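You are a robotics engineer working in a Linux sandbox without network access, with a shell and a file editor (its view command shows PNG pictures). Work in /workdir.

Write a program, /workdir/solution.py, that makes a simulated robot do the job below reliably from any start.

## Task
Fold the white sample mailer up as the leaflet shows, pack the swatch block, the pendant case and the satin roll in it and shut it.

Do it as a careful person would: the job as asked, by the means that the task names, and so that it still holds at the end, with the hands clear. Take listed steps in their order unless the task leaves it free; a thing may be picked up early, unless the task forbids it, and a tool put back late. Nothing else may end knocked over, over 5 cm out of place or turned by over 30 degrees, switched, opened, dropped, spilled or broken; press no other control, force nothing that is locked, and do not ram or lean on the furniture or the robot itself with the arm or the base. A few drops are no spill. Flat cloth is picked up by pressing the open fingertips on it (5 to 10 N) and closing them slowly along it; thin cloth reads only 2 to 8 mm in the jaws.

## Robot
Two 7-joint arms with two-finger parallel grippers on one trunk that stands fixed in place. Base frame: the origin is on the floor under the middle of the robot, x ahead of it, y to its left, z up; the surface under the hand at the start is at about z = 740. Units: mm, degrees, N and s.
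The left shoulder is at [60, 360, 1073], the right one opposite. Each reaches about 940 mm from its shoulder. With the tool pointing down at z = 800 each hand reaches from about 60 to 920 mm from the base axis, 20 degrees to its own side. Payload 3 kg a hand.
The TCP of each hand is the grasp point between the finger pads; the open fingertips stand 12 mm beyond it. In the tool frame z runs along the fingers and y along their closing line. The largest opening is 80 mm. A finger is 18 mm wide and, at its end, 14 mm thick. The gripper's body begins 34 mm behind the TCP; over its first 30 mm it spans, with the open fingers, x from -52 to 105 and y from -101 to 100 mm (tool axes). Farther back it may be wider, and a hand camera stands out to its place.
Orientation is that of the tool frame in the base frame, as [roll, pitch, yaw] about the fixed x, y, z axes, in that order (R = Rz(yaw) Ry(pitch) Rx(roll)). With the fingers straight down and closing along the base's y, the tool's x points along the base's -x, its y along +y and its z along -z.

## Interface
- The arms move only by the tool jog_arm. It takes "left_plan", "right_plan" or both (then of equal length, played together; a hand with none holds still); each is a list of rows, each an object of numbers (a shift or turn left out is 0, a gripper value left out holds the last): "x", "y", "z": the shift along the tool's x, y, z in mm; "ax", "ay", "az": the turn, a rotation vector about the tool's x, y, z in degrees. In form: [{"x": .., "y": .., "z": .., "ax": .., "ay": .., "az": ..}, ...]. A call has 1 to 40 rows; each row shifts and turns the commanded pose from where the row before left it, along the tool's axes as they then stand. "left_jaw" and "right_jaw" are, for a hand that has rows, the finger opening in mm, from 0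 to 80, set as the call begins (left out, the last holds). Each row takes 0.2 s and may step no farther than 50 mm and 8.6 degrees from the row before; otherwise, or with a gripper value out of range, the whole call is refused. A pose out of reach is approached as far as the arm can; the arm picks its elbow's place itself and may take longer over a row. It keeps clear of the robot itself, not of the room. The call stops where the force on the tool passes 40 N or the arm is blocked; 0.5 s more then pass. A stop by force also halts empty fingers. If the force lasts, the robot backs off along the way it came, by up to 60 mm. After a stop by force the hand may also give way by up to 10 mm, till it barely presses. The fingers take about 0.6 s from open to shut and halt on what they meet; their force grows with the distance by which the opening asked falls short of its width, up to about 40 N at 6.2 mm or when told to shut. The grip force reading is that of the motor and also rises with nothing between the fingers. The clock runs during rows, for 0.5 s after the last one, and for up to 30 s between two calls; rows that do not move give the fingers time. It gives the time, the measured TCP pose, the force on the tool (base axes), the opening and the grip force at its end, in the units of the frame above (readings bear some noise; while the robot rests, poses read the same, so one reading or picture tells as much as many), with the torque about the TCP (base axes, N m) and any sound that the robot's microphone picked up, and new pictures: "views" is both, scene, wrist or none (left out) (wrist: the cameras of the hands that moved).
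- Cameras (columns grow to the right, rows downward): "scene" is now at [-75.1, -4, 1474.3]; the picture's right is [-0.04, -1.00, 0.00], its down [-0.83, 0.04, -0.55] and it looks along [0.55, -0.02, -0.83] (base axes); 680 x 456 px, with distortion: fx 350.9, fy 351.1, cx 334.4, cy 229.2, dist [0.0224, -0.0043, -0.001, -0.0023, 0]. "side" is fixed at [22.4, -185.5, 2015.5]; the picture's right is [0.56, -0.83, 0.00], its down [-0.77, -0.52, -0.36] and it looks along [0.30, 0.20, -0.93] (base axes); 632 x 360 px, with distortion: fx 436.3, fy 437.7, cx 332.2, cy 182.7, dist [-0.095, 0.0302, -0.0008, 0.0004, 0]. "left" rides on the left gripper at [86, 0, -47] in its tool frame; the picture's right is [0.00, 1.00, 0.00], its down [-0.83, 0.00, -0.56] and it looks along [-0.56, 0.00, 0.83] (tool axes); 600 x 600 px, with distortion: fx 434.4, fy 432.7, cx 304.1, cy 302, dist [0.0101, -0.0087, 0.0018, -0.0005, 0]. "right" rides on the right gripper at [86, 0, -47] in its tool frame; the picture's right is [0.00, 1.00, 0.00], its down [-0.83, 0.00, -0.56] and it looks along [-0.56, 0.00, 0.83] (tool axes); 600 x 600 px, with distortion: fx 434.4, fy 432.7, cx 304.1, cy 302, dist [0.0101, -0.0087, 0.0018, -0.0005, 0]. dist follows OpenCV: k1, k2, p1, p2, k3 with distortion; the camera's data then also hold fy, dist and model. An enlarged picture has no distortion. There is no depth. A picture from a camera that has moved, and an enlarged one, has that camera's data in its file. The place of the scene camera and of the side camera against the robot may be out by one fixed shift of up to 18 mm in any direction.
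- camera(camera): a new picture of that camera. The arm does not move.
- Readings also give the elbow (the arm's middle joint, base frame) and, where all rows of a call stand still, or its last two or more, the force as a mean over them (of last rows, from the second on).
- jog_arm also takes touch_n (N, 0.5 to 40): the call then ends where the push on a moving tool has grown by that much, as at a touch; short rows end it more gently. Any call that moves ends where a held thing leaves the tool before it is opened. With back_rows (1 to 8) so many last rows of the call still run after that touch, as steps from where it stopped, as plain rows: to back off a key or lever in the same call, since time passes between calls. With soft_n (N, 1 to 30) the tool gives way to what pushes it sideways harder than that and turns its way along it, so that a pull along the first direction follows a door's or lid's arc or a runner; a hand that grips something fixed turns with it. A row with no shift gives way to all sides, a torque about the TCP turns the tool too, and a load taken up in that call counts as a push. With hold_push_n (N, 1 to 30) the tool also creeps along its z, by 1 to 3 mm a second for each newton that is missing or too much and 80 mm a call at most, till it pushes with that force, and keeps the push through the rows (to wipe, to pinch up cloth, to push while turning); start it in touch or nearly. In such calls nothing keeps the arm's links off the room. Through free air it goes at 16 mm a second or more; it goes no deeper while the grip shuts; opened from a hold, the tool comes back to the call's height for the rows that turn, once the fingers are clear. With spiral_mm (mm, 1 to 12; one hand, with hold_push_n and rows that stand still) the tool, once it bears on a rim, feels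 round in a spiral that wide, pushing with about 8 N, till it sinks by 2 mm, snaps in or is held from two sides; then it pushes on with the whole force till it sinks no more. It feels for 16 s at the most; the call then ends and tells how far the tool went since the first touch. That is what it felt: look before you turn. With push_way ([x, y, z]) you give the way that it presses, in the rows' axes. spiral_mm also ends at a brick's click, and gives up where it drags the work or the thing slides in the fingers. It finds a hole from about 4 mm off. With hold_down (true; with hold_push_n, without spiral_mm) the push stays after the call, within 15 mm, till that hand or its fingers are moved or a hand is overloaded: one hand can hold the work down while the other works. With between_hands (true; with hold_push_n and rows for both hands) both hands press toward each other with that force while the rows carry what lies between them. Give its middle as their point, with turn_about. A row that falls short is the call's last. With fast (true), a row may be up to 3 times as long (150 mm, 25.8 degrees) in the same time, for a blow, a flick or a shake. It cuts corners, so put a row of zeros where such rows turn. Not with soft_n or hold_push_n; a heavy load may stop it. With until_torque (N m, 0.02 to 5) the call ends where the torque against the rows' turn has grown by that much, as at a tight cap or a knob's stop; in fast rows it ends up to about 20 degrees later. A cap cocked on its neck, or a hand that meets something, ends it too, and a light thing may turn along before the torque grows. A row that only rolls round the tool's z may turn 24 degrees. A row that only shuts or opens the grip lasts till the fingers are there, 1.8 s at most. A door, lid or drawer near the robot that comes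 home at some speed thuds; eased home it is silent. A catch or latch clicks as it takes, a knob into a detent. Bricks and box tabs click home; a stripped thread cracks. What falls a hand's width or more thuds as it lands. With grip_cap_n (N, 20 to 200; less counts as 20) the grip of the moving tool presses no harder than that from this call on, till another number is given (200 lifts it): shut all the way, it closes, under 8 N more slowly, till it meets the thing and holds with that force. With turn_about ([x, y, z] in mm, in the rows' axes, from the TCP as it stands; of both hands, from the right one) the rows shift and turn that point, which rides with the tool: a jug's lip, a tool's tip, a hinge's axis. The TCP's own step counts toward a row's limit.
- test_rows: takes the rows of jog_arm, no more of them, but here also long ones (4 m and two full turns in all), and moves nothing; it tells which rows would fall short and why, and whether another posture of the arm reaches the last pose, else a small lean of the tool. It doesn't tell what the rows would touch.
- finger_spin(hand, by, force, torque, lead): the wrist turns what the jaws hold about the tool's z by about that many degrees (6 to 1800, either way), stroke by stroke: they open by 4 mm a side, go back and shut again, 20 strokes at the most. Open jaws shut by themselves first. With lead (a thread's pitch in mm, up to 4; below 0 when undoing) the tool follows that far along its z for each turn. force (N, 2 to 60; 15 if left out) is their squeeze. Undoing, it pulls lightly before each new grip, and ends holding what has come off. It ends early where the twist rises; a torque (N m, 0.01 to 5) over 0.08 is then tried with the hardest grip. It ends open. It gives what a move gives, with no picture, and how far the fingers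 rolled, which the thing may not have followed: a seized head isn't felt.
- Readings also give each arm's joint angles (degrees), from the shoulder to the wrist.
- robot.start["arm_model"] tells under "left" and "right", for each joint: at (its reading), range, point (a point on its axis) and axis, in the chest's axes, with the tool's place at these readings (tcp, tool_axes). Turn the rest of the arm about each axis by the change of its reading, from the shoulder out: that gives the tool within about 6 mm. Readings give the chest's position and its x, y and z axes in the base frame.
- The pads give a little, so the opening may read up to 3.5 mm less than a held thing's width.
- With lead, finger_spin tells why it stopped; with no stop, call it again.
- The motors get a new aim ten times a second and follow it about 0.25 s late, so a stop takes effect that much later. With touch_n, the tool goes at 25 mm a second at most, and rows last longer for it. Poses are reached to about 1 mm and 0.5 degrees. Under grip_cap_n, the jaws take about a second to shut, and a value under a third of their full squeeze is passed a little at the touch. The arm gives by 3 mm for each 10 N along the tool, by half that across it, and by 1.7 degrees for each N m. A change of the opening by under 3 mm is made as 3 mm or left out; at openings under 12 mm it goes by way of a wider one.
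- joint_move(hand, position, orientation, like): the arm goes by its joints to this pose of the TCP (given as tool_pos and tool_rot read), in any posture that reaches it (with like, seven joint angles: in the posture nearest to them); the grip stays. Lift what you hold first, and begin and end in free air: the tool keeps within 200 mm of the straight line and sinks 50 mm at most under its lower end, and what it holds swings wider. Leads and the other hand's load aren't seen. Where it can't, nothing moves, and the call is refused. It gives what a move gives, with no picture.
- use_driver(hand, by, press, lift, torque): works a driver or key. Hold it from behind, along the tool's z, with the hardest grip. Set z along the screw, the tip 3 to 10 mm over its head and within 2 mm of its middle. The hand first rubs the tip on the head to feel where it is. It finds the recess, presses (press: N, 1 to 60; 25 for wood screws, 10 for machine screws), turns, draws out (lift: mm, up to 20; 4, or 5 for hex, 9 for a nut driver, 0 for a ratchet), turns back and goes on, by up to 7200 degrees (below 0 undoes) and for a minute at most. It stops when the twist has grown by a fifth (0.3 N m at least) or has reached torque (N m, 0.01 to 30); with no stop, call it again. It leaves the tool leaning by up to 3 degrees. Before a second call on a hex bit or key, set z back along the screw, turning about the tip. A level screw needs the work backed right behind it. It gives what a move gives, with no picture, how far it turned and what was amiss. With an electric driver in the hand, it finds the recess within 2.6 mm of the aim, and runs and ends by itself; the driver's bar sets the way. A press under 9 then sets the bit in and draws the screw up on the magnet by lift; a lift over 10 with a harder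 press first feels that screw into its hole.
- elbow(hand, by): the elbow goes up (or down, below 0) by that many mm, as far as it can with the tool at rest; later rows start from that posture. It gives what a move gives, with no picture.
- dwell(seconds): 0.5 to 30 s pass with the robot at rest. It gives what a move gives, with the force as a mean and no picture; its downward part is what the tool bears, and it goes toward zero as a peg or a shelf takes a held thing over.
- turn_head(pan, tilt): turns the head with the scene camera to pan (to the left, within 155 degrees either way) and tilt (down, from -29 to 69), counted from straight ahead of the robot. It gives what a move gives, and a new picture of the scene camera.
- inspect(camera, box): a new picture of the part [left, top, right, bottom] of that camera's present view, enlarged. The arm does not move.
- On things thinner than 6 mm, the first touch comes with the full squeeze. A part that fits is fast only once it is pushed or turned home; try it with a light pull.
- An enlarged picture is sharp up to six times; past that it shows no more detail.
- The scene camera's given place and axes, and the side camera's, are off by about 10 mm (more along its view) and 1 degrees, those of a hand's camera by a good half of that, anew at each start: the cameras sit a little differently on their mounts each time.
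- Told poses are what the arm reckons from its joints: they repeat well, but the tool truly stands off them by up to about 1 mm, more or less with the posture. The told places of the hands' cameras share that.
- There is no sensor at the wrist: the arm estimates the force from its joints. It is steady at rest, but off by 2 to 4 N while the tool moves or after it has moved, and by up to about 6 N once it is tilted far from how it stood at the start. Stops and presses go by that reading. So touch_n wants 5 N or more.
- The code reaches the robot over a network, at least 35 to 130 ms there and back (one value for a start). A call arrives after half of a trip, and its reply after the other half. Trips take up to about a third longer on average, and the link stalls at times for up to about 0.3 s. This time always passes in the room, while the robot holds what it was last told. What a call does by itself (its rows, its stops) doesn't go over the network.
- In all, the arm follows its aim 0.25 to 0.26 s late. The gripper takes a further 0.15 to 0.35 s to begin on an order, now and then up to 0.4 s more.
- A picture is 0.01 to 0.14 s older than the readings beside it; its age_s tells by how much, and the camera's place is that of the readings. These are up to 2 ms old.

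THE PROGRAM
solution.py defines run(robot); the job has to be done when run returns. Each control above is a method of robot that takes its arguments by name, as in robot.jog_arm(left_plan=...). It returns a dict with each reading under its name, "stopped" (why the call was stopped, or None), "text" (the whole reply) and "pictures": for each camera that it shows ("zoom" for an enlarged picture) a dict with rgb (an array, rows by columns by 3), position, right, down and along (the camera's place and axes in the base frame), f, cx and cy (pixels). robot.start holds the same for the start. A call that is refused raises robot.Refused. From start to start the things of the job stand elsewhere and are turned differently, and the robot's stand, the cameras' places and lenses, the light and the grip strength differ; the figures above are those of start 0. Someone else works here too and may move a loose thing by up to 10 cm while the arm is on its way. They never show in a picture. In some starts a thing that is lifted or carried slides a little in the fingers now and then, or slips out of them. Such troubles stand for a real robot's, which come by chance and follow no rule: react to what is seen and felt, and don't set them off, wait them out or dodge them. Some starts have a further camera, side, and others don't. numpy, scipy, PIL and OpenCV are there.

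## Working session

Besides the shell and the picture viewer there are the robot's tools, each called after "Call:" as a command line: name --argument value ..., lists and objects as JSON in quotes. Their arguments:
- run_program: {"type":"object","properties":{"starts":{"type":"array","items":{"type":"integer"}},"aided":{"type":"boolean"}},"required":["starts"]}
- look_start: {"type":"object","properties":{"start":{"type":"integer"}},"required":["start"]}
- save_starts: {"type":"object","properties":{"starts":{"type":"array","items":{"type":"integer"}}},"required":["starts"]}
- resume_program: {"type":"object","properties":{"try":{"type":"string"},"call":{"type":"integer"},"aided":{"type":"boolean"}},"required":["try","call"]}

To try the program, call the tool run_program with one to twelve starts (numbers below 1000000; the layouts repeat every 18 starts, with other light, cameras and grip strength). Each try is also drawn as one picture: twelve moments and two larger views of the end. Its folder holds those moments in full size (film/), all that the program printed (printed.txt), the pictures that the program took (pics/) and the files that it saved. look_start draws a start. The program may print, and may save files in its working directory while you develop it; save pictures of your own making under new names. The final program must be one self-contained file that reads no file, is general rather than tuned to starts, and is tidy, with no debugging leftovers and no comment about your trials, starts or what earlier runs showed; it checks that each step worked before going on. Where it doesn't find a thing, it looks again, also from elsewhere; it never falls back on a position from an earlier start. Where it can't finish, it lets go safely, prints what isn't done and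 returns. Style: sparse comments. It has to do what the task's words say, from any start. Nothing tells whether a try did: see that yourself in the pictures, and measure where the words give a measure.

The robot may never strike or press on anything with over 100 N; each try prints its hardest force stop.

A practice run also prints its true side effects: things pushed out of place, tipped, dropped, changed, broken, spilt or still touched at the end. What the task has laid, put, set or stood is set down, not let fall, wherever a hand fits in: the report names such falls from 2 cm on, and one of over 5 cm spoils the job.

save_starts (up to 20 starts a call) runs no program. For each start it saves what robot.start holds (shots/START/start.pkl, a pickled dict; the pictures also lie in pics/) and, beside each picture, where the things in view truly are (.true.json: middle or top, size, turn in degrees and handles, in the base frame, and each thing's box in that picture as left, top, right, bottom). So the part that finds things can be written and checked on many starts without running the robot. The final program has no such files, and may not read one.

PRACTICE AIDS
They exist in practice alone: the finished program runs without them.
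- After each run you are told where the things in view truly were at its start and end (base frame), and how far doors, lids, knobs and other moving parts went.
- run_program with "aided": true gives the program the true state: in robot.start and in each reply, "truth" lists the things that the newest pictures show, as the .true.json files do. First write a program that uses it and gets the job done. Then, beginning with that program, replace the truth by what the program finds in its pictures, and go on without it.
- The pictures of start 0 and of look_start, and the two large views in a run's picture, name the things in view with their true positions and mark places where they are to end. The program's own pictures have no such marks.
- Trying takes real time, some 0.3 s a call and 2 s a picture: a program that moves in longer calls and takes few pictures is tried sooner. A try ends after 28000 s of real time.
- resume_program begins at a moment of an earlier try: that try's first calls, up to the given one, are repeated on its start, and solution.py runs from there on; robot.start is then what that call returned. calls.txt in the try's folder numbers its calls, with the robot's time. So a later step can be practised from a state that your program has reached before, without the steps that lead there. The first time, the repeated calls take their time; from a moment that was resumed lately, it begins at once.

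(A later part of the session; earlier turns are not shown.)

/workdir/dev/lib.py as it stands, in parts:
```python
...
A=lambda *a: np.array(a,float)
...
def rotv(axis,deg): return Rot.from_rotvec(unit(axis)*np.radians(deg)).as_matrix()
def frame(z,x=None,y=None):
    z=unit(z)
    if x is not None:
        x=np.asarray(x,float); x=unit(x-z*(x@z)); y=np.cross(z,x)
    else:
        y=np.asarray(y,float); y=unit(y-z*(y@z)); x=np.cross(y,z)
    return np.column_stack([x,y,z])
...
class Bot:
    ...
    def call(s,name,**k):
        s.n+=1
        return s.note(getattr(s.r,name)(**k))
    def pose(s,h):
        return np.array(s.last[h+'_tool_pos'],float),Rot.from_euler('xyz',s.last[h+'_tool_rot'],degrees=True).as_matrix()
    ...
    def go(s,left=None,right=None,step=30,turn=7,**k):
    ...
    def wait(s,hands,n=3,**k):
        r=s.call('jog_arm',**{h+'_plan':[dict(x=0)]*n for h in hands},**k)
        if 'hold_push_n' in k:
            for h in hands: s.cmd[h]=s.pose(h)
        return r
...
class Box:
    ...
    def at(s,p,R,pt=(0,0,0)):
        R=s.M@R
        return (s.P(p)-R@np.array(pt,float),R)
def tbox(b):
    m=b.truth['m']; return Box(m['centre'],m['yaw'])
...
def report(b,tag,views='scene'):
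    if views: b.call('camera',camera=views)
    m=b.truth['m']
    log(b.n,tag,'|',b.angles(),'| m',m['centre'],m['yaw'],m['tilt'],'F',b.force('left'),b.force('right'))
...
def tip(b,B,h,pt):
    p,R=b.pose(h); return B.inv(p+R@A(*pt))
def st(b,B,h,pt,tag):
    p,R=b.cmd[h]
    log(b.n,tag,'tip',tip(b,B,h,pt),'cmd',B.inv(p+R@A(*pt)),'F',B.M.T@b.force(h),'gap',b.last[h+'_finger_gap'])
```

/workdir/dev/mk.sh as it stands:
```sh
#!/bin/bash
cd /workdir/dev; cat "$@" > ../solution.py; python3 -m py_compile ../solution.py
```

Call:
resume_program --try "011_start5" --call 27 --aided true

```text
start 5: the program ran to its end; ended at 114 s after 28 calls; force stops 2, the hardest at 53 N; side effects: sample mailer left side is still touched; sample mailer left roll is still touched; picture: runs/012_start5/film.png
truly, at the start (base frame, mm): white sample mailer middle [424.0, 171.0, 741.0], turned -112.0 degrees; swatch block middle [413.0, -383.0, 758.0], turned -161.0 degrees; white sample mailer inside top [428.0, 169.0, 743.0], turned -112.0 degrees; pendant case middle [389.0, -302.0, 758.0], turned -168.0 degrees; satin roll middle [365.0, -220.0, 758.0], turned -164.0 degrees; mailing box lid middle [782.0, -315.0, 900.0], turned to 25.6 degrees (shut 0.0, open 125.0); white sample mailer left lid wing middle [651.0, 203.0, 741.0], turned to 0.0 degrees (shut 90.0, open 0.0); white sample mailer lid middle [604.0, 97.0, 741.0], turned to 0.0 degrees (shut 90.0, open 0.0); sample board middle [389.0, -302.0, 744.0], turned -164.0 degrees; white sample mailer tuck flap middle [690.0, 61.0, 741.0], turned to 0.0 degrees (shut 90.0, open 0.0); white sample mailer left back ear middle [566.0, 260.0, 741.0], turned to 0.0 degrees (shut 90.0, open 0.0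); white sample mailer back wall middle [515.0, 133.0, 741.0], turned to -0.0 degrees (shut 90.0, open 0.0); leaflet middle [917.0, 97.0, 873.0], turned -88.0 degrees; white sample mailer right lid wing middle [563.0, -12.0, 741.0], turned to 0.0 degrees (shut 90.0, open 0.0); mailing box middle [785.0, -315.0, 781.0], turned 89.0 degrees; white sample mailer left outer wall middle [476.0, 295.0, 741.0], turned to 0.0 degrees (shut 90.0, open 0.0)
truly, at the end (base frame, mm): white sample mailer middle [430.0, 175.0, 742.0], turned -112.0 degrees; swatch block middle [413.0, -383.0, 758.0], turned -161.0 degrees; white sample mailer inside top [434.0, 174.0, 743.0], turned -112.0 degrees; pendant case middle [389.0, -302.0, 758.0], turned -168.0 degrees; satin roll middle [365.0, -220.0, 758.0], turned -164.0 degrees; white sample mailer left outer wall middle [480.0, 301.0, 742.0], turned to -0.0 degrees (shut 90.0, open 0.0); white sample mailer right inner wall middle [358.0, -4.0, 748.0], turned to -1.5 degrees (shut 90.0, open 0.0); white sample mailer right wall top middle [369.0, 22.0, 742.0], turned to 13.3 degrees (shut 90.0, open 0.0); white sample mailer left wall top middle [491.0, 328.0, 742.0], turned to 0.1 degrees (shut 90.0, open 0.0); white sample mailer right outer wall middle [380.0, 50.0, 742.0], turned to -0.0 degrees (shut 90.0, open 0.0); white sample mailer left inner wall middle [502.0, 356.0, 742.0], turned to -0.0 degrees (shut 90.0, open 0.0); white sample mailer left front ear middle [391.0, 338.0, 742.0], turned to 0.0 degrees (shut 90.0, open 0.0); white sample mailer left back ear middle [571.0, 266.0, 742.0], turned to 0.0 degrees (shut 90.0, open 0.0); white sample mailer right front ear middle [289.0, 84.0, 742.0], turned to 0.0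 degrees (shut 90.0, open 0.0); white sample mailer right back ear middle [469.0, 12.0, 742.0], turned to 0.0 degrees (shut 90.0, open 0.0); white sample mailer front wall middle [339.0, 212.0, 742.0], turned to 0.0 degrees (shut 90.0, open 0.0)
truly, parts that move: mailing box lid turns from 0 (shut) to 125 (open) degrees: 25.6 at the start, 25.6 to 25.6 on the way, 25.6 at the end; white sample mailer left lid wing turns from 90 (shut) to 0 (open) degrees: 0 at the start, 0 to 0 on the way, 0 at the end; white sample mailer lid turns from 90 (shut) to 0 (open) degrees: 0 at the start, 0 to 0 on the way, 0 at the end; white sample mailer tuck flap turns from 90 (shut) to 0 (open) degrees: 0 at the start, 0 to 0 on the way, 0 at the end; white sample mailer left back ear turns from 90 (shut) to 0 (open) degrees: 0 at the start, 0 to 0 on the way, 0 at the end; white sample mailer back wall turns from 90 (shut) to 0 (open) degrees: -0 at the start, -0 to -0 on the way, 0 at the end; white sample mailer right lid wing turns from 90 (shut) to 0 (open) degrees: 0 at the start, 0 to 0 on the way, 0 at the end; white sample mailer left outer wall turns from 90 (shut) to 0 (open) degrees: 0 at the start, -0.1 to 0 on the way, -0 at the end
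```

```bash
cd /workdir; d=$(ls -d runs/* | tail -1); cat $d/log.txt
```

```text
2 a | Ri=-2 Rt=17 | m [425.0, 171.0, 741.0] -112.0 0 F [-6.8  1.8 28.6] [-0.1 -0.6 -1.4]
2  tip [177.1  -0.5  58.6] cmd [178.  -0.  58.] F [ 0.6  0.1 -1.4] gap 80.1
4 b | Ri=-2 Rt=17 | m [425.0, 171.0, 741.0] -112.0 0 F [-7.2  1.8 28.9] [-0.7 -1.4  1.4]
4  tip [163.9  -0.3  62.6] cmd [165.   0.  62.] F [ 1.6 -0.1  1.4] gap 80.1
6 rel | Ri=-2 Rt=17 | m [425.0, 171.0, 741.0] -112.0 0 F [-7.2  2.2 29.2] [-0.1 -1.5  1.7]
6  tip [213.1  -0.4  39.4] cmd [215.  -0.  40.] F [1.4 0.5 1.7] gap 80.1
8 c | Ri=-2 Rt=14 | m [425.0, 171.0, 741.0] -112.0 0 F [-6.6  1.9 28.7] [ 0.1 -3.   1.3]
8  tip [188.1  -0.4  19.6] cmd [190.   0.  20.] F [2.7 1.2 1.3] gap 80.1
10 d | Ri=-2 Rt=14 | m [425.0, 171.0, 741.0] -112.0 0 F [-7.   1.7 29.2] [-1.9 -1.3  0.5]
10  tip [133.6  -0.1  31.1] cmd [135.  -0.  30.] F [ 1.9 -1.3  0.5] gap 80.1
12 rel | Ri=-2 Rt=14 | m [425.0, 171.0, 741.0] -112.0 0 F [-7.   1.8 29. ] [ 1.2 -0.9 -0.6]
12  tip [198.1  -0.6  21.1] cmd [200.  -0.  20.] F [ 0.4  1.4 -0.6] gap 80.1
14 e | Ri=-2 Rt=14 | m [425.0, 171.0, 741.0] -112.0 0 F [-6.7  1.4 29.1] [-2.7 -4.1 -1.3]
14  tip [107.7  -0.3  35.7] cmd [110.  -0.  35.] F [ 4.8 -1.  -1.3] gap 80.1
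16 rel | Ri=-2 Rt=14 | m [425.0, 171.0, 741.0] -112.0 0 F [-6.6  1.5 28.5] [-1.4  1.3  0.5]
16  tip [197.2  -0.4  20.1] cmd [200.  -0.  20.] F [-0.7 -1.8  0.5] gap 80.1
18 later | Ri=-2 Rt=14 | m [425.0, 171.0, 741.0] -112.0 0 F [-6.6  1.2 28.7] [-1.7  1.2  0.4]
18  tip [197.3  -0.4  20. ] cmd [200.  -0.  20.] F [-0.5 -2.   0.4] gap 80.1
  stopped: stopped in row 21 (right hand): the force on the tool passed its limit at 53 N (the readin
20 f | Ri=-2 Rt=14 | m [430.0, 175.0, 742.0] -112.0 0 F [-1.1 -0.6 -0.3] [-0.1 -1.8  0.3]
20  tip [100.    1.9  41.4] cmd [100.    1.9  41.4] F [1.7 0.6 0.3] gap 80.1
22 rel | Ri=-2 Rt=14 | m [430.0, 175.0, 742.0] -112.0 0 F [-2.2 -0.1  0.9] [ 0.7 -1.2  1. ]
22  tip [201.9   0.1  23.2] cmd [200.  -0.  20.] F [0.9 1.1 1. ] gap 80.1
  stopped: stopped in row 19 (right hand): the force on the tool passed its limit at 40 N (the readin
24 g | Ri=-2 Rt=14 | m [430.0, 175.0, 742.0] -112.0 0 F [-1.7  0.8 -1.7] [ 1.2 -0.9  0.2]
24  tip [107.2  -0.3  37.4] cmd [107.2  -0.3  37.4] F [0.4 1.4 0.2] gap 80.1
26 rel | Ri=-2 Rt=13 | m [430.0, 175.0, 742.0] -112.0 0 F [-1.7 -0.2 -1.9] [-1.   0.6  0.4]
26  tip [199.3   0.1  20.3] cmd [200.  -0.  20.] F [-0.2 -1.2  0.4] gap 80.1
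28 later | Ri=-2 Rt=13 | m [430.0, 175.0, 742.0] -112.0 0 F [-1.5  0.  -1.9] [-1.3  0.   1.2]
28  tip [199.5   0.1  20.2] cmd [200.  -0.  20.] F [ 0.5 -1.2  1.2] gap 80.1
```

```bash
cd /workdir/dev; cat > e6.py <<'E'
def run(robot):
    b=Bot(robot); B=tbox(b); b.cam=robot.start['pictures']['scene']
    RL=frame(z=-W,x=-V)
    b.go(right=(A(450,-330,1050),b.pose('right')[1]))
    b.go(left=B.at((-150,-50,150),RL,(0,0,12)),left_jaw=80)
    b.go(left=B.at((-150,-50,10),RL,(0,0,12)))
    r=b.go(left=B.at((-150,-50,-5),RL,(0,0,12)),touch_n=6,step=2)
    b.wait(['left'],5,hold_push_n=28,hold_down=True)
    R0=frame(z=-W,x=-V)  # y=-U
    R=rotv(V,3)@R0
    pt=(0,-40,12); v=-93
    b.go(right=B.at((177,v,130),R,pt))
    b.go(right=B.at((177,v,8),R,pt))
    b.go(right=B.at((177,v,-5),R,pt),touch_n=6,step=2); st(b,B,'right',pt,'touch')
    h=tip(b,B,'right',pt)[2]-.5
    b.go(right=B.at((167.5,v,h),R,pt),step=2); st(b,B,'right',pt,'push')
    rad=167.5-104.7
    arc=lambda a,r,t: B.at((104.7+r*np.cos(np.radians(a)),v,h+r*np.sin(np.radians(a))),rotv(V,t)@R0,pt)
    b.go(right=[arc(a,rad-.05*a,3+min(a,20)*.8) for a in np.arange(0,41,2.5)]); st(b,B,'right',pt,'lift'); report(b,40)
    b.go(right=[arc(a,rad-2-.8*(a-40),19) for a in np.arange(40,56,2.5)]); st(b,B,'right',pt,'lift'); report(b,55)
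    if b.truth['m right front ear']['now']<20: return
    T=lambda a: float(np.clip(80-a,-30,25))
    b.go(right=[arc(a,50,T(a)) for a in np.arange(50,12,-5)]+[B.at((180,v,8),rotv(V,25)@R0,pt)]); report(b,'rel')
    for amax in (70,90,110,130):
        b.go(right=[arc(a,50,T(a)) for a in np.arange(15,amax+1,5)]); report(b,f'push {amax}'); st(b,B,'right',pt,'')
        if amax==110: b.call('dwell',seconds=20)
        b.go(right=[arc(a,50,T(a)) for a in np.arange(amax,12,-10)]+[B.at((180,v,8),rotv(V,25)@R0,pt)]); report(b,f'rel {amax}')
    b.call('dwell',seconds=30); report(b,'later')
E
./mk.sh lib.py e6.py
```

```text
(no output)
```

Call:
run_program --starts '[5]' --aided true

```text
start 5: the program ran to its end; ended at 23 s after 13 calls; force stops 1, the hardest at 43 N; side effects: sample mailer is still touched; sample mailer left side is still touched; sample mailer left inner is still touched; picture: runs/013_start5/film.png
truly, at the start (base frame, mm): white sample mailer middle [424.0, 171.0, 741.0], turned -112.0 degrees; swatch block middle [413.0, -383.0, 758.0], turned -161.0 degrees; white sample mailer inside top [428.0, 169.0, 743.0], turned -112.0 degrees; pendant case middle [389.0, -302.0, 758.0], turned -168.0 degrees; satin roll middle [365.0, -220.0, 758.0], turned -164.0 degrees; mailing box lid middle [782.0, -315.0, 900.0], turned to 25.6 degrees (shut 0.0, open 125.0); white sample mailer left lid wing middle [651.0, 203.0, 741.0], turned to 0.0 degrees (shut 90.0, open 0.0); white sample mailer lid middle [604.0, 97.0, 741.0], turned to 0.0 degrees (shut 90.0, open 0.0); sample board middle [389.0, -302.0, 744.0], turned -164.0 degrees; white sample mailer tuck flap middle [690.0, 61.0, 741.0], turned to 0.0 degrees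 (shut 90.0, open 0.0); white sample mailer left back ear middle [566.0, 260.0, 741.0], turned to 0.0 degrees (shut 90.0, open 0.0); white sample mailer back wall middle [515.0, 133.0, 741.0], turned to -0.0 degrees (shut 90.0, open 0.0); leaflet middle [917.0, 97.0, 873.0], turned -88.0 degrees; white sample mailer right lid wing middle [563.0, -12.0, 741.0], turned to 0.0 degrees (shut 90.0, open 0.0); mailing box middle [785.0, -315.0, 781.0], turned 89.0 degrees; white sample mailer left outer wall middle [476.0, 295.0, 741.0], turned to 0.0 degrees (shut 90.0, open 0.0)
truly, at the end (base frame, mm): white sample mailer middle [426.0, 173.0, 742.0], turned -113.0 degrees; swatch block middle [413.0, -383.0, 758.0], turned -161.0 degrees; white sample mailer inside top [429.0, 171.0, 743.0], turned -113.0 degrees; pendant case middle [389.0, -302.0, 758.0], turned -168.0 degrees; satin roll middle [365.0, -220.0, 758.0], turned -164.0 degrees; white sample mailer left front ear middle [389.0, 336.0, 742.0], turned to 0.1 degrees (shut 90.0, open 0.0); white sample mailer left wall top middle [489.0, 325.0, 741.0], turned to -0.2 degrees (shut 90.0, open 0.0); white sample mailer left outer wall middle [478.0, 297.0, 742.0], turned to -0.0 degrees (shut 90.0, open 0.0); white sample mailer right front ear middle [284.0, 85.0, 752.0], turned to 18.6 degrees (shut 90.0, open 0.0); white sample mailer left inner wall middle [501.0, 352.0, 741.0], turned to 0.2 degrees (shut 90.0, open 0.0); white sample mailer right outer wall middle [373.0, 48.0, 742.0], turned to 0.0 degrees (shut 90.0, open 0.0); white sample mailer right wall top middle [362.0, 21.0, 742.0], turned to -0.0 degrees (shut 90.0, open 0.0); white sample mailer front wall middle [335.0, 211.0, 742.0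], turned to 0.1 degrees (shut 90.0, open 0.0); white sample mailer right inner wall middle [350.0, -6.0, 742.0], turned to -0.0 degrees (shut 90.0, open 0.0); white sample mailer left back ear middle [568.0, 261.0, 742.0], turned to 0.0 degrees (shut 90.0, open 0.0); white sample mailer right back ear middle [462.0, 9.0, 742.0], turned to 0.0 degrees (shut 90.0, open 0.0)
truly, parts that move: mailing box lid turns from 0 (shut) to 125 (open) degrees: 25.6 at the start, 25.6 to 25.6 on the way, 25.6 at the end; white sample mailer left lid wing turns from 90 (shut) to 0 (open) degrees: 0 at the start, 0 to 0 on the way, 0 at the end; white sample mailer lid turns from 90 (shut) to 0 (open) degrees: 0 at the start, 0 to 0 on the way, 0 at the end; white sample mailer tuck flap turns from 90 (shut) to 0 (open) degrees: 0 at the start, 0 to 0 on the way, 0 at the end; white sample mailer left back ear turns from 90 (shut) to 0 (open) degrees: 0 at the start, 0 to 0 on the way, 0 at the end; white sample mailer back wall turns from 90 (shut) to 0 (open) degrees: -0 at the start, -0 to -0 on the way, -0 at the end; white sample mailer right lid wing turns from 90 (shut) to 0 (open) degrees: 0 at the start, 0 to 0 on the way, 0 at the end; white sample mailer left outer wall turns from 90 (shut) to 0 (open) degrees: 0 at the start, 0 to 0 on the way, -0 at the end
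```

```bash
cd /workdir; d=$(ls -d runs/* | tail -1); cat $d/log.txt
```

```text
  stopped: stopped in row 6 (left hand): the force on the tool changed by as much as was asked; the c
  stopped: stopped in row 5 (right hand): the force on the tool changed by as much as was asked; the 
8 touch tip [178.2 -93.8   1.3] cmd [178.2 -93.8   1.3] F [ 2.  -2.4  1.7] gap 80.1
9 push tip [171.1 -93.5   1.1] cmd [167.5 -93.    0.8] F [11.1 -3.2  5.9] gap 80.1
10 lift tip [156.7 -93.7  42.1] cmd [151.3 -93.   39.9] F [14.7 -2.9 12.6] gap 80.1
11 40 | Rfe=38 | m [425.0, 171.0, 741.0] -113.0 0 F [-5.7  1.6 28.3] [ -8.2 -12.5  12.6]
  stopped: stopped in row 7 (right hand): the force on the tool passed its limit at 43 N (the reading
12 lift tip [147.  -93.5  49.7] cmd [147.  -93.5  49.7] F [-0.2 -2.8  0.4] gap 80.1
13 55 | Rfe=19 | m [426.0, 173.0, 742.0] -113.0 0 F [-1.3 -1.8 -2.4] [-2.5  1.2  0.4]
```

```bash
cd /workdir/dev; cat > e7.py <<'E'
def run(robot):
    b=Bot(robot); B=Box((426,173),-113); b.cam=robot.start['pictures']['scene']
    b.wait(['left'],5,hold_push_n=28,hold_down=True)
    R0=frame(z=-W,x=-V); pt=(0,-40,12); v=-93
    arc=lambda a,r,t: B.at((104.7+r*np.cos(np.radians(a)),v,1.5+r*np.sin(np.radians(a))),rotv(V,t)@R0,pt)
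    T=lambda a: float(np.clip(80-a,-30,30))
    b.go(right=[B.at((185,v,50),rotv(V,30)@R0,pt),B.at((185,v,10),rotv(V,30)@R0,pt)]); report(b,'rel')
    for amax in (45,60,75,90,105,120,135):
        b.go(right=[arc(a,56,T(a)) for a in np.arange(15,amax+1,5)]); report(b,f'push {amax}'); st(b,B,'right',pt,'')
        if amax==105: b.call('dwell',seconds=20)
        b.go(right=[arc(a,56,T(a)) for a in np.arange(amax,12,-10)]+[B.at((180,v,10),rotv(V,30)@R0,pt)]); report(b,f'rel {amax}')
    b.call('dwell',seconds=30); report(b,'later')
E
./mk.sh lib.py e7.py
```

```text
(no output)
```

Call:
resume_program --try "013_start5" --call 13 --aided true

```text
start 5: the program crashed; ended at 38 s after 14 calls; force stops 2, the hardest at 43 N; side effects: sample mailer left inner is still touched; picture: runs/014_start5/film.png
truly, at the start (base frame, mm): white sample mailer middle [424.0, 171.0, 741.0], turned -112.0 degrees; swatch block middle [413.0, -383.0, 758.0], turned -161.0 degrees; white sample mailer inside top [428.0, 169.0, 743.0], turned -112.0 degrees; pendant case middle [389.0, -302.0, 758.0], turned -168.0 degrees; satin roll middle [365.0, -220.0, 758.0], turned -164.0 degrees; mailing box lid middle [782.0, -315.0, 900.0], turned to 25.6 degrees (shut 0.0, open 125.0); white sample mailer left lid wing middle [651.0, 203.0, 741.0], turned to 0.0 degrees (shut 90.0, open 0.0); white sample mailer lid middle [604.0, 97.0, 741.0], turned to 0.0 degrees (shut 90.0, open 0.0); sample board middle [389.0, -302.0, 744.0], turned -164.0 degrees; white sample mailer tuck flap middle [690.0, 61.0, 741.0], turned to 0.0 degrees (shut 90.0, open 0.0); white sample mailer left back ear middle [566.0, 260.0, 741.0], turned to 0.0 degrees (shut 90.0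, open 0.0); white sample mailer back wall middle [515.0, 133.0, 741.0], turned to -0.0 degrees (shut 90.0, open 0.0); leaflet middle [917.0, 97.0, 873.0], turned -88.0 degrees; white sample mailer right lid wing middle [563.0, -12.0, 741.0], turned to 0.0 degrees (shut 90.0, open 0.0); mailing box middle [785.0, -315.0, 781.0], turned 89.0 degrees; white sample mailer left outer wall middle [476.0, 295.0, 741.0], turned to 0.0 degrees (shut 90.0, open 0.0)
truly, at the end (base frame, mm): white sample mailer middle [432.0, 184.0, 742.0], turned -114.0 degrees; swatch block middle [413.0, -383.0, 758.0], turned -161.0 degrees; white sample mailer inside top [436.0, 182.0, 743.0], turned -114.0 degrees; pendant case middle [389.0, -302.0, 758.0], turned -168.0 degrees; satin roll middle [365.0, -220.0, 758.0], turned -164.0 degrees; white sample mailer left front ear middle [401.0, 348.0, 742.0], turned to 0.7 degrees (shut 90.0, open 0.0); white sample mailer left outer wall middle [488.0, 307.0, 742.0], turned to -0.0 degrees (shut 90.0, open 0.0); white sample mailer left wall top middle [500.0, 334.0, 742.0], turned to -0.1 degrees (shut 90.0, open 0.0); white sample mailer right front ear middle [289.0, 101.0, 754.0], turned to 23.0 degrees (shut 90.0, open 0.0); white sample mailer left inner wall middle [512.0, 361.0, 742.0], turned to 0.1 degrees (shut 90.0, open 0.0); white sample mailer right outer wall middle [377.0, 61.0, 742.0], turned to 0.1 degrees (shut 90.0, open 0.0); white sample mailer front wall middle [343.0, 224.0, 742.0], turned to 0.0 degrees (shut 90.0, open 0.0); white sample mailer right wall top middle [365.0, 33.0, 742.0], turned to -0.0 degrees (shut 90.0, open 0.0); white sample mailer right inner wall middle [353.0, 7.0, 742.0], turned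 to -0.0 degrees (shut 90.0, open 0.0); white sample mailer left back ear middle [577.0, 269.0, 742.0], turned to 0.7 degrees (shut 90.0, open 0.0); white sample mailer right back ear middle [464.0, 19.0, 742.0], turned to 0.1 degrees (shut 90.0, open 0.0)
truly, parts that move: mailing box lid turns from 0 (shut) to 125 (open) degrees: 25.6 at the start, 25.6 to 25.6 on the way, 25.6 at the end; white sample mailer left lid wing turns from 90 (shut) to 0 (open) degrees: 0 at the start, 0 to 0 on the way, 0 at the end; white sample mailer lid turns from 90 (shut) to 0 (open) degrees: 0 at the start, 0 to 0 on the way, 0 at the end; white sample mailer tuck flap turns from 90 (shut) to 0 (open) degrees: 0 at the start, 0 to 0 on the way, 0 at the end; white sample mailer left back ear turns from 90 (shut) to 0 (open) degrees: 0 at the start, 0 to 0.7 on the way, 0.7 at the end; white sample mailer back wall turns from 90 (shut) to 0 (open) degrees: -0 at the start, -0 to -0 on the way, -0 at the end; white sample mailer right lid wing turns from 90 (shut) to 0 (open) degrees: 0 at the start, 0 to 0 on the way, 0 at the end; white sample mailer left outer wall turns from 90 (shut) to 0 (open) degrees: 0 at the start, 0 to 0.7 on the way, -0 at the end
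Traceback (most recent call last):
  File "solution.py", line 107, in run
    b.go(right=[arc(a,56,T(a)) for a in np.arange(amax,12,-10)]+[B.at((180,v,10),rotv(V,30)@R0,pt)]); report(b,f'rel {amax}')
    ~~~~^^^^^^^^^^^^^^^^^^^^^^^^^^^^^^^^^^^^^^^^^^^^^^^^^^^^^^^^^^^^^^^^^^^^^^^^^^^^^^^^^^^^^^^^^^^^
  File "solution.py", line 60, in go
    if e>25: raise RuntimeError('short')
             ^^^^^^^^^^^^^^^^^^^^^^^^^^^
RuntimeError: short
```

```bash
cd /workdir; d=$(ls -d runs/* | tail -1); cat $d/log.txt
```

```text
3 rel | Rfe=19 | m [426.0, 173.0, 742.0] -113.0 0 F [-8.6 -0.9 27.9] [-3.1 -1.1  1. ]
  stopped: stopped in row 3 (left hand): the force on the tool passed its limit at 40 N (the readings
5 push 45 | Rfe=22 | m [426.0, 174.0, 742.0] -113.0 0 F [-0.8 -1.8 -1.5] [0.4 0.5 0.8]
5  tip [161.5 -92.7  16.5] cmd [161.5 -92.7  16.5] F [-0.6  0.2  0.8] gap 80.1
7 rel 45 | Rfe=20 | m [428.0, 176.0, 742.0] -113.0 0 F [-0.6 -1.3 -1.3] [-0.9  0.9  1.1]
9 push 60 | Lbe=1 Lfe=1 Lo=1 Rfe=51 | m [432.0, 182.0, 743.0] -114.0 1 F [-0.3 -0.8 -0.5] [-0.2 -1.9  1. ]
9  tip [132.6 -93.1  49.8] cmd [132.7 -93.   50. ] F [1.8 0.6 1. ] gap 80.1
11 rel 60 | Lbe=1 Lfe=1 Rfe=23 | m [432.0, 183.0, 742.0] -114.0 0 F [-0.2 -0.2  0.2] [ 0.6 -0.1  0.9]
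  SHORT right 8.5 ['time: 37.3', 'right hand out of reach, approached as far as the arm can: row 13 (row 13: the arm would meet the other arm; short by 6.0 mm and 5.0 degrees)', 'stops so far: 2, the hardest at 43 N']
13 push 75 | Lbe=1 Lfe=1 Rfe=23 | m [432.0, 184.0, 742.0] -114.0 0 F [-0.5 -0.8  0.6] [-1.2 -0.7  0.3]
13  tip [125.5 -92.4  52.9] cmd [125.5 -92.4  52.9] F [ 1.1 -0.8  0.3] gap 80.1
  SHORT right 70.6 ['time: 38.1', 'right hand out of reach, approached as far as the arm can: row 1 (row 1: the arm would meet the other arm; short by 8.0 mm and 7.0 degrees)', 'stops so far: 2, the hardest at 43 N']
```

```bash
cd /workdir/dev; cat > e8.py <<'E'
def run(robot):
    b=Bot(robot); B=tbox(b); b.cam=robot.start['pictures']['scene']
    RL=frame(z=-W,x=-U)
    b.go(right=(A(450,-330,1050),b.pose('right')[1]),right_jaw=0)
    b.go(left=B.at((-135,-20,150),RL,(0,0,12)),left_jaw=80)
    b.go(left=B.at((-135,-20,10),RL,(0,0,12)))
    r=b.go(left=B.at((-135,-20,-5),RL,(0,0,12)),touch_n=6,step=2)
    b.wait(['left'],5,hold_push_n=25,hold_down=True)
    R0=frame(z=-W,x=-V)  # y=-U
    R=rotv(V,-1)@R0
    pt=(0,14,12); v=-93
    b.go(right=B.at((177,v,130),R,pt))
    b.go(right=B.at((177,v,8),R,pt))
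    b.go(right=B.at((177,v,-5),R,pt),touch_n=6,step=2); st(b,B,'right',pt,'touch')
    h=tip(b,B,'right',pt)[2]-.5
    b.go(right=B.at((167.5,v,h),R,pt),step=2); st(b,B,'right',pt,'push')
    rad=167.5-104.7
    arc=lambda a,r,t=-1: B.at((104.7+r*np.cos(np.radians(a)),v,h+r*np.sin(np.radians(a))),rotv(V,t)@R0,pt)
    b.go(right=[arc(a,rad) for a in np.arange(0,41,2.5)]); st(b,B,'right',pt,'lift'); report(b,40)
    if b.truth['m right front ear']['now']<20: return
    b.go(right=[arc(a,rad) for a in np.arange(40,71,2.5)]); st(b,B,'right',pt,'lift'); report(b,70)
    b.go(right=arc(70,rad+15)); report(b,'rel')
    for amax in (85,100,115,130,145):
        a0=b.truth['m right front ear']['now']-8
        b.go(right=[arc(a0,rad+15),arc(a0,rad-8)])
        b.go(right=[arc(a,rad-8) for a in np.arange(a0,amax+1,4)]); report(b,f'push {amax}'); st(b,B,'right',pt,'')
        if amax==115: b.call('dwell',seconds=20)
        b.go(right=[arc(a,rad-8) for a in np.arange(amax,amax-60,-8)]); report(b,f'rel {amax}')
    b.call('dwell',seconds=30); report(b,'later')
E
./mk.sh lib.py e8.py
```

```text
(no output)
```

Call:
run_program --starts '[5]' --aided true

```text
start 5: the program crashed; ended at 68 s after 30 calls; force stops 0; side effects: sample mailer right front ear is still touched; sample mailer left front ear is still touched; sample mailer left side is still touched; picture: runs/015_start5/film.png
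truly, at the start (base frame, mm): white sample mailer middle [424.0, 171.0, 741.0], turned -112.0 degrees; swatch block middle [413.0, -383.0, 758.0], turned -161.0 degrees; white sample mailer inside top [428.0, 169.0, 743.0], turned -112.0 degrees; pendant case middle [389.0, -302.0, 758.0], turned -168.0 degrees; satin roll middle [365.0, -220.0, 758.0], turned -164.0 degrees; mailing box lid middle [782.0, -315.0, 900.0], turned to 25.6 degrees (shut 0.0, open 125.0); white sample mailer left lid wing middle [651.0, 203.0, 741.0], turned to 0.0 degrees (shut 90.0, open 0.0); white sample mailer lid middle [604.0, 97.0, 741.0], turned to 0.0 degrees (shut 90.0, open 0.0); sample board middle [389.0, -302.0, 744.0], turned -164.0 degrees; white sample mailer tuck flap middle [690.0, 61.0, 741.0], turned to 0.0 degrees (shut 90.0, open 0.0); white sample mailer left back ear middle [566.0, 260.0, 741.0], turned to 0.0 degrees (shut 90.0, open 0.0); white sample mailer back wall middle [515.0, 133.0, 741.0], turned to -0.0 degrees (shut 90.0, open 0.0); leaflet middle [917.0, 97.0, 873.0], turned -88.0 degrees; white sample mailer right lid wing middle [563.0, -12.0, 741.0], turned to 0.0 degrees (shut 90.0, open 0.0); mailing box middle [785.0, -315.0, 781.0], turned 89.0 degrees; white sample mailer left outer wall middle [476.0, 295.0, 741.0], turned to 0.0 degrees (shut 90.0, open 0.0)
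truly, at the end (base frame, mm): white sample mailer middle [425.0, 171.0, 742.0], turned -113.0 degrees; swatch block middle [413.0, -383.0, 758.0], turned -161.0 degrees; white sample mailer inside top [429.0, 170.0, 743.0], turned -113.0 degrees; pendant case middle [389.0, -302.0, 758.0], turned -168.0 degrees; satin roll middle [365.0, -220.0, 758.0], turned -164.0 degrees; white sample mailer left outer wall middle [477.0, 296.0, 741.0], turned to 0.1 degrees (shut 90.0, open 0.0); white sample mailer right front ear middle [297.0, 115.0, 774.0], turned to 96.0 degrees (shut 90.0, open 0.0); white sample mailer left wall top middle [489.0, 324.0, 741.0], turned to 0.5 degrees (shut 90.0, open 0.0); white sample mailer left inner wall middle [500.0, 351.0, 742.0], turned to -0.0 degrees (shut 90.0, open 0.0); white sample mailer left front ear middle [388.0, 335.0, 741.0], turned to 0.1 degrees (shut 90.0, open 0.0); white sample mailer right outer wall middle [374.0, 47.0, 742.0], turned to -0.0 degrees (shut 90.0, open 0.0); white sample mailer left back ear middle [567.0, 261.0, 742.0], turned to 0.4 degrees (shut 90.0, open 0.0); white sample mailer right wall top middle [362.0, 19.0, 742.0], turned to -0.0 degrees (shut 90.0, open 0.0); white sample mailer front wall middle [335.0, 209.0, 742.0], turned to 0.0 degrees (shut 90.0, open 0.0); white sample mailer right inner wall middle [351.0, -8.0, 742.0], turned to -0.0 degrees (shut 90.0, open 0.0); white sample mailer back wall middle [516.0, 134.0, 742.0], turned to -0.0 degrees (shut 90.0, open 0.0)
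truly, parts that move: mailing box lid turns from 0 (shut) to 125 (open) degrees: 25.6 at the start, 25.6 to 25.6 on the way, 25.6 at the end; white sample mailer left lid wing turns from 90 (shut) to 0 (open) degrees: 0 at the start, 0 to 0 on the way, 0 at the end; white sample mailer lid turns from 90 (shut) to 0 (open) degrees: 0 at the start, 0 to 0 on the way, 0 at the end; white sample mailer tuck flap turns from 90 (shut) to 0 (open) degrees: 0 at the start, 0 to 0 on the way, 0 at the end; white sample mailer left back ear turns from 90 (shut) to 0 (open) degrees: 0 at the start, 0 to 0.5 on the way, 0.4 at the end; white sample mailer back wall turns from 90 (shut) to 0 (open) degrees: -0 at the start, -0 to -0 on the way, -0 at the end; white sample mailer right lid wing turns from 90 (shut) to 0 (open) degrees: 0 at the start, 0 to 0 on the way, 0 at the end; white sample mailer left outer wall turns from 90 (shut) to 0 (open) degrees: 0 at the start, -0.1 to 0.1 on the way, 0.1 at the end
Traceback (most recent call last):
  File "solution.py", line 124, in run
    b.go(right=[arc(a,rad-8) for a in np.arange(amax,amax-60,-8)]); report(b,f'rel {amax}')
    ~~~~^^^^^^^^^^^^^^^^^^^^^^^^^^^^^^^^^^^^^^^^^^^^^^^^^^^^^^^^^^
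  File "solution.py", line 60, in go
    if e>25: raise RuntimeError('short')
             ^^^^^^^^^^^^^^^^^^^^^^^^^^^
RuntimeError: short
```

```bash
cd /workdir; d=$(ls -d runs/* | tail -1); cat $d/log.txt
```

```text
  stopped: stopped in row 5 (left hand): the force on the tool changed by as much as was asked; the c
  stopped: stopped in row 6 (right hand): the force on the tool changed by as much as was asked; the 
8 touch tip [177.7 -93.7   0.5] cmd [177.7 -93.7   0.5] F [-0.1 -0.6  1.8] gap 0.0
9 push tip [170.6 -92.4   0.3] cmd [167.5 -93.   -0. ] F [13.8  0.4  8.3] gap 0.0
10 lift tip [155.5 -93.2  41.1] cmd [152.8 -93.   40.3] F [12.1 -2.4  8. ] gap 0.0
11 40 | Rfe=37 | m [425.0, 171.0, 741.0] -113.0 0 F [-5.6  3.  25.7] [ -6.7 -10.3   8. ]
12 lift tip [125.7 -92.8  58.8] cmd [126.2 -93.   59. ] F [ 3.8 -0.8 -0.1] gap 0.0
13 70 | Rfe=71 | m [425.0, 171.0, 742.0] -113.0 0 F [-5.9  2.6 26.2] [-2.2 -3.2 -0.1]
15 rel | Rfe=33 | m [425.0, 171.0, 741.0] -113.0 0 F [-5.2  2.7 23.4] [-0.8 -0.2  1.3]
18 push 85 | Rfe=86 | m [425.0, 171.0, 742.0] -113.0 0 F [-5.9  2.5 26.3] [-2.8 -1.5  2.5]
18  tip [109.  -92.3  54.4] cmd [109.6 -93.   54.5] F [ 2.4 -2.   2.5] gap 0.0
20 rel 85 | Rfe=41 | m [425.0, 171.0, 741.0] -113.0 0 F [-5.5  3.1 25.9] [-3.  -6.1 10.1]
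23 push 100 | Rfe=95 | m [425.0, 171.0, 742.0] -113.0 0 F [-5.9  2.7 26.3] [-2.1 -1.8  2.4]
23  tip [ 99.2 -92.5  54.3] cmd [ 94.4 -93.   53.8] F [ 2.5 -1.3  2.4] gap 0.0
25 rel 100 | Rfe=48 | m [425.0, 171.0, 741.0] -113.0 0 F [-6.   2.4 26.8] [-2.2  0.9  2.4]
  SHORT right 18.1 ['time: 46.2', 'right hand out of reach, approached as far as the arm can: row 18 (row 18: the arm would meet the other arm; short by 4.0 mm and 0.0 degrees)']
28 push 115 | Rfe=96 | m [425.0, 171.0, 742.0] -113.0 0 F [-5.9  2.5 26.2] [-2.7  0.5  2.3]
28  tip [ 98.3 -92.   53.9] cmd [ 98.3 -92.   53.9] F [ 0.5 -2.7  2.3] gap 0.0
  SHORT right 35.3 ['time: 67.5', 'right hand out of reach, approached as far as the arm can: row 1 (row 1: the arm would meet the other arm; short by 17.0 mm and 0.0 degrees)']
```

```bash
cd /workdir/dev; cat > e9.py <<'E'
def run(robot):
    b=Bot(robot); B=Box((425,171),-113); b.cam=robot.start['pictures']['scene']
    RL=frame(z=-W+.38*U,x=-U)
    b.go(left=[B.at((-135,-20,30),frame(z=-W,x=-U),(0,0,12)),B.at((-190,-20,30),RL,(0,0,12)),B.at((-190,-20,10),RL,(0,0,12))])
    r=b.go(left=B.at((-190,-20,-5),RL,(0,0,12)),touch_n=6,step=2)
    b.wait(['left'],5,hold_push_n=15,hold_down=True)
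    R0=frame(z=-W-.5*V*0,x=-V); pt=(0,14,12); v=-93
    def arc(a,r,p=pt): return B.at((104.7+r*np.cos(np.radians(a)),v,2+r*np.sin(np.radians(a))),R0,p)
    def over(a): # contact moves on to the finger's end face
        return arc(a,50,(0,14,12)) if a<100 else arc(a,50,(0,14-min(14,(a-100)*.3),12+2))
    def path(a0,a1): return [arc(a,52) if a<=175 else arc(175,52) for a in np.arange(a0,a1+(1 if a1>a0 else -1),5 if a1>a0 else -5)]
    a=40
    for amax in (115,135,155,170):
        b.go(right=path(a,amax)); report(b,f'push {amax}'); st(b,B,'right',pt,'')
        a=40; b.go(right=path(amax,a)); report(b,f'rel {amax}')
    b.call('dwell',seconds=30); report(b,'later')
    # reverse
    q=(0,-14,12)
    b.go(right=[arc(40,90),arc(90,95),arc(120,90,q),arc(125,55,q)])
    for amin in (75,60,45,25,8):
        b.go(right=[arc(a,55,q) for a in np.arange(125,amin-1,-3)]); report(b,f'back {amin}'); st(b,B,'right',q,'')
        b.go(right=[arc(a,55,q) for a in np.arange(amin,126,6)]); report(b,f'rel {amin}')
    b.go(right=[arc(120,90,q),arc(90,95),arc(20,90),arc(15,55)])
    for amax in (70,95):
        b.go(right=path(15,amax)); report(b,f'push {amax}'); st(b,B,'right',pt,'')
        b.go(right=path(amax,15)); report(b,f'rel {amax}')
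E
./mk.sh lib.py e9.py
```

```text
(no output)
```

Call:
resume_program --try "015_start5" --call 25 --aided true

```text
start 5: the program ran to its end; ended at 184 s after 51 calls; force stops 1, the hardest at 40 N; side effects: sample mailer left inner is still touched; picture: runs/016_start5/film.png
truly, at the start (base frame, mm): white sample mailer middle [424.0, 171.0, 741.0], turned -112.0 degrees; swatch block middle [413.0, -383.0, 758.0], turned -161.0 degrees; white sample mailer inside top [428.0, 169.0, 743.0], turned -112.0 degrees; pendant case middle [389.0, -302.0, 758.0], turned -168.0 degrees; satin roll middle [365.0, -220.0, 758.0], turned -164.0 degrees; mailing box lid middle [782.0, -315.0, 900.0], turned to 25.6 degrees (shut 0.0, open 125.0); white sample mailer left lid wing middle [651.0, 203.0, 741.0], turned to 0.0 degrees (shut 90.0, open 0.0); white sample mailer lid middle [604.0, 97.0, 741.0], turned to 0.0 degrees (shut 90.0, open 0.0); sample board middle [389.0, -302.0, 744.0], turned -164.0 degrees; white sample mailer tuck flap middle [690.0, 61.0, 741.0], turned to 0.0 degrees (shut 90.0, open 0.0); white sample mailer left back ear middle [566.0, 260.0, 741.0], turned to 0.0 degrees (shut 90.0, open 0.0); white sample mailer back wall middle [515.0, 133.0, 741.0], turned to -0.0 degrees (shut 90.0, open 0.0); leaflet middle [917.0, 97.0, 873.0], turned -88.0 degrees; white sample mailer right lid wing middle [563.0, -12.0, 741.0], turned to 0.0 degrees (shut 90.0, open 0.0); mailing box middle [785.0, -315.0, 781.0], turned 89.0 degrees; white sample mailer left outer wall middle [476.0, 295.0, 741.0], turned to 0.0 degrees (shut 90.0, open 0.0)
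truly, at the end (base frame, mm): white sample mailer middle [427.0, 173.0, 742.0], turned -113.0 degrees; swatch block middle [413.0, -383.0, 758.0], turned -161.0 degrees; white sample mailer inside top [430.0, 171.0, 743.0], turned -113.0 degrees; pendant case middle [389.0, -302.0, 758.0], turned -168.0 degrees; satin roll middle [365.0, -220.0, 758.0], turned -164.0 degrees; white sample mailer left inner wall middle [502.0, 352.0, 741.0], turned to 0.6 degrees (shut 90.0, open 0.0); white sample mailer left wall top middle [491.0, 325.0, 741.0], turned to -0.5 degrees (shut 90.0, open 0.0); white sample mailer right front ear middle [290.0, 98.0, 768.0], turned to 56.9 degrees (shut 90.0, open 0.0); white sample mailer left outer wall middle [479.0, 297.0, 742.0], turned to -0.0 degrees (shut 90.0, open 0.0); white sample mailer left front ear middle [391.0, 337.0, 742.0], turned to 0.1 degrees (shut 90.0, open 0.0); white sample mailer right wall top middle [362.0, 21.0, 742.0], turned to -0.0 degrees (shut 90.0, open 0.0); white sample mailer right inner wall middle [351.0, -6.0, 742.0], turned to -0.0 degrees (shut 90.0, open 0.0); white sample mailer right outer wall middle [374.0, 49.0, 742.0], turned to 0.0 degrees (shut 90.0, open 0.0); white sample mailer left back ear middle [569.0, 261.0, 742.0], turned to 0.4 degrees (shut 90.0, open 0.0); white sample mailer front wall middle [337.0, 211.0, 742.0], turned to 0.0 degrees (shut 90.0, open 0.0); white sample mailer right back ear middle [463.0, 9.0, 742.0], turned to 0.0 degrees (shut 90.0, open 0.0)
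truly, parts that move: mailing box lid turns from 0 (shut) to 125 (open) degrees: 25.6 at the start, 25.6 to 25.6 on the way, 25.6 at the end; white sample mailer left lid wing turns from 90 (shut) to 0 (open) degrees: 0 at the start, 0 to 0 on the way, 0 at the end; white sample mailer lid turns from 90 (shut) to 0 (open) degrees: 0 at the start, 0 to 0 on the way, 0 at the end; white sample mailer tuck flap turns from 90 (shut) to 0 (open) degrees: 0 at the start, 0 to 0 on the way, 0 at the end; white sample mailer left back ear turns from 90 (shut) to 0 (open) degrees: 0 at the start, 0 to 0.5 on the way, 0.4 at the end; white sample mailer back wall turns from 90 (shut) to 0 (open) degrees: -0 at the start, -0 to -0 on the way, -0 at the end; white sample mailer right lid wing turns from 90 (shut) to 0 (open) degrees: 0 at the start, 0 to 0 on the way, 0 at the end; white sample mailer left outer wall turns from 90 (shut) to 0 (open) degrees: 0 at the start, -0.1 to 0.1 on the way, -0 at the end
```

```bash
cd /workdir; d=$(ls -d runs/* | tail -1); cat $d/log.txt
```

```text
  stopped: stopped in row 5 (left hand): the force on the tool passed its limit at 40 N (the readings
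  stopped: stopped in row 2 (left hand): the force on the tool changed by as much as was asked; the c
5 push 115 | Li=1 Lt=-1 Rfe=115 | m [426.0, 172.0, 742.0] -113.0 0 F [-3.9  3.7 14.3] [-1.5 -3.4  2.5]
5  tip [ 83.2 -92.7  49.1] cmd [ 82.7 -93.   49.1] F [ 3.7 -0.1  2.5] gap 0.0
7 rel 115 | Li=1 Lt=-1 Rfe=53 | m [426.0, 172.0, 742.0] -113.0 0 F [-3.6  3.7 13.6] [-2.9 -3.   7.1]
9 push 135 | Li=1 Lt=-1 Rfe=135 | m [426.0, 172.0, 742.0] -113.0 0 F [-4.4  3.7 14.7] [-2.3 -2.   2.5]
9  tip [ 68.4 -92.5  39.2] cmd [ 67.9 -93.   38.8] F [ 2.7 -1.3  2.5] gap 0.0
11 rel 135 | Li=1 Lt=-1 Rfe=69 | m [426.0, 172.0, 742.0] -113.0 0 F [-4.4  4.  14.1] [-0.5 -1.4  1.9]
13 push 155 | Li=1 Lt=-1 Rfe=156 | m [426.0, 172.0, 742.0] -113.0 0 F [-4.   3.2 14.6] [-2.  -2.6  2.2]
13  tip [ 58.  -92.9  24.4] cmd [ 57.6 -93.   24. ] F [ 3.2 -0.8  2.2] gap 0.0
15 rel 155 | Li=1 Rfe=81 | m [426.0, 172.0, 742.0] -113.0 0 F [-3.9  3.  14.8] [-0.2  0.6  1.7]
17 push 170 | Li=1 Rfe=171 | m [426.0, 172.0, 742.0] -113.0 0 F [-3.7  2.8 14.8] [-1.8 -1.8  2.5]
17  tip [ 53.3 -93.1  11.6] cmd [ 53.5 -93.   11. ] F [ 2.4 -1.   2.5] gap 0.0
19 rel 170 | Li=1 Rfe=91 | m [426.0, 172.0, 742.0] -113.0 0 F [-2.1  0.6 16.6] [0.2 0.  0.8]
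21 later | Rfe=91 | m [426.0, 172.0, 742.0] -113.0 0 F [-1.7  0.3 16.5] [0.4 0.2 0.6]
24 back 75 | Rfe=76 | m [426.0, 172.0, 742.0] -113.0 0 F [-1.7  0.4 16.1] [-0.8  2.   1.4]
24  tip [117.1 -92.7  55.8] cmd [117.1 -93.   55.6] F [-1.5 -1.5  1.4] gap 0.0
26 rel 75 | Rfe=74 | m [426.0, 172.0, 742.0] -113.0 0 F [-1.8  0.4 16.9] [-2.4  0.1  0.8]
28 back 60 | Rfe=61 | m [426.0, 172.0, 742.0] -113.0 0 F [-1.8  0.3 16.7] [-2.6  1.2  0. ]
28  tip [130.3 -93.   51. ] cmd [130.5 -93.   50.6] F [-0.1 -2.9  0. ] gap 0.0
30 rel 60 | Rfe=71 | m [426.0, 172.0, 742.0] -113.0 0 F [-1.6 -0.1 17. ] [-1.7 -0.1  0.4]
32 back 45 | Rfe=46 | m [426.0, 172.0, 742.0] -113.0 0 F [-1.7  0.3 16.1] [-0.6 -0.7  1.5]
32  tip [142.6 -93.   42.7] cmd [142.2 -93.   42.2] F [ 0.9 -0.3  1.5] gap 0.0
34 rel 45 | Rfe=70 | m [426.0, 171.0, 742.0] -113.0 0 F [-1.7  0.1 16.9] [-3.  -1.1  3.4]
36 back 25 | Rfe=24 | m [426.0, 171.0, 742.0] -113.0 0 F [-1.5  0.2 16.1] [-2.2  1.4  1.3]
36  tip [154.3 -92.5  26.4] cmd [154.1 -93.   26.1] F [-0.4 -2.6  1.3] gap 0.0
38 rel 25 | Rfe=56 | m [426.0, 171.0, 742.0] -113.0 0 F [-1.8  0.2 17.2] [-2.2 -1.5  1.2]
40 back 8 | Rfe=7 | m [426.0, 171.0, 742.0] -113.0 0 F [-1.4  0.1 16.1] [-1.8 -1.1  4.2]
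40  tip [159.7 -93.   10.1] cmd [159.2 -93.    9.7] F [ 1.7 -1.2  4.2] gap 0.0
42 rel 8 | Rfe=37 | m [426.0, 171.0, 742.0] -113.0 0 F [-1.8  0.  16.6] [-2.4 -1.5  1.6]
45 push 70 | Rfe=73 | m [427.0, 173.0, 742.0] -113.0 0 F [-0.8  2.7 15.8] [-2.8 -1.5  1. ]
45  tip [122.9 -93.2  51.1] cmd [122.5 -93.   50.9] F [ 2.5 -2.   1. ] gap 0.0
47 rel 70 | Rfe=57 | m [427.0, 173.0, 742.0] -113.0 0 F [-0.8  2.7 15.4] [-0.4  0.1  2.6]
49 push 95 | Rfe=93 | m [427.0, 173.0, 742.0] -113.0 0 F [-0.9  2.8 15.2] [-2.  -0.7  0.5]
49  tip [100.6 -92.9  54.3] cmd [100.2 -93.   53.8] F [ 1.4 -1.6  0.5] gap 0.0
51 rel 95 | Rfe=57 | m [427.0, 173.0, 742.0] -113.0 0 F [-0.9  2.5 15.5] [-2.  -0.7  1.2]
```

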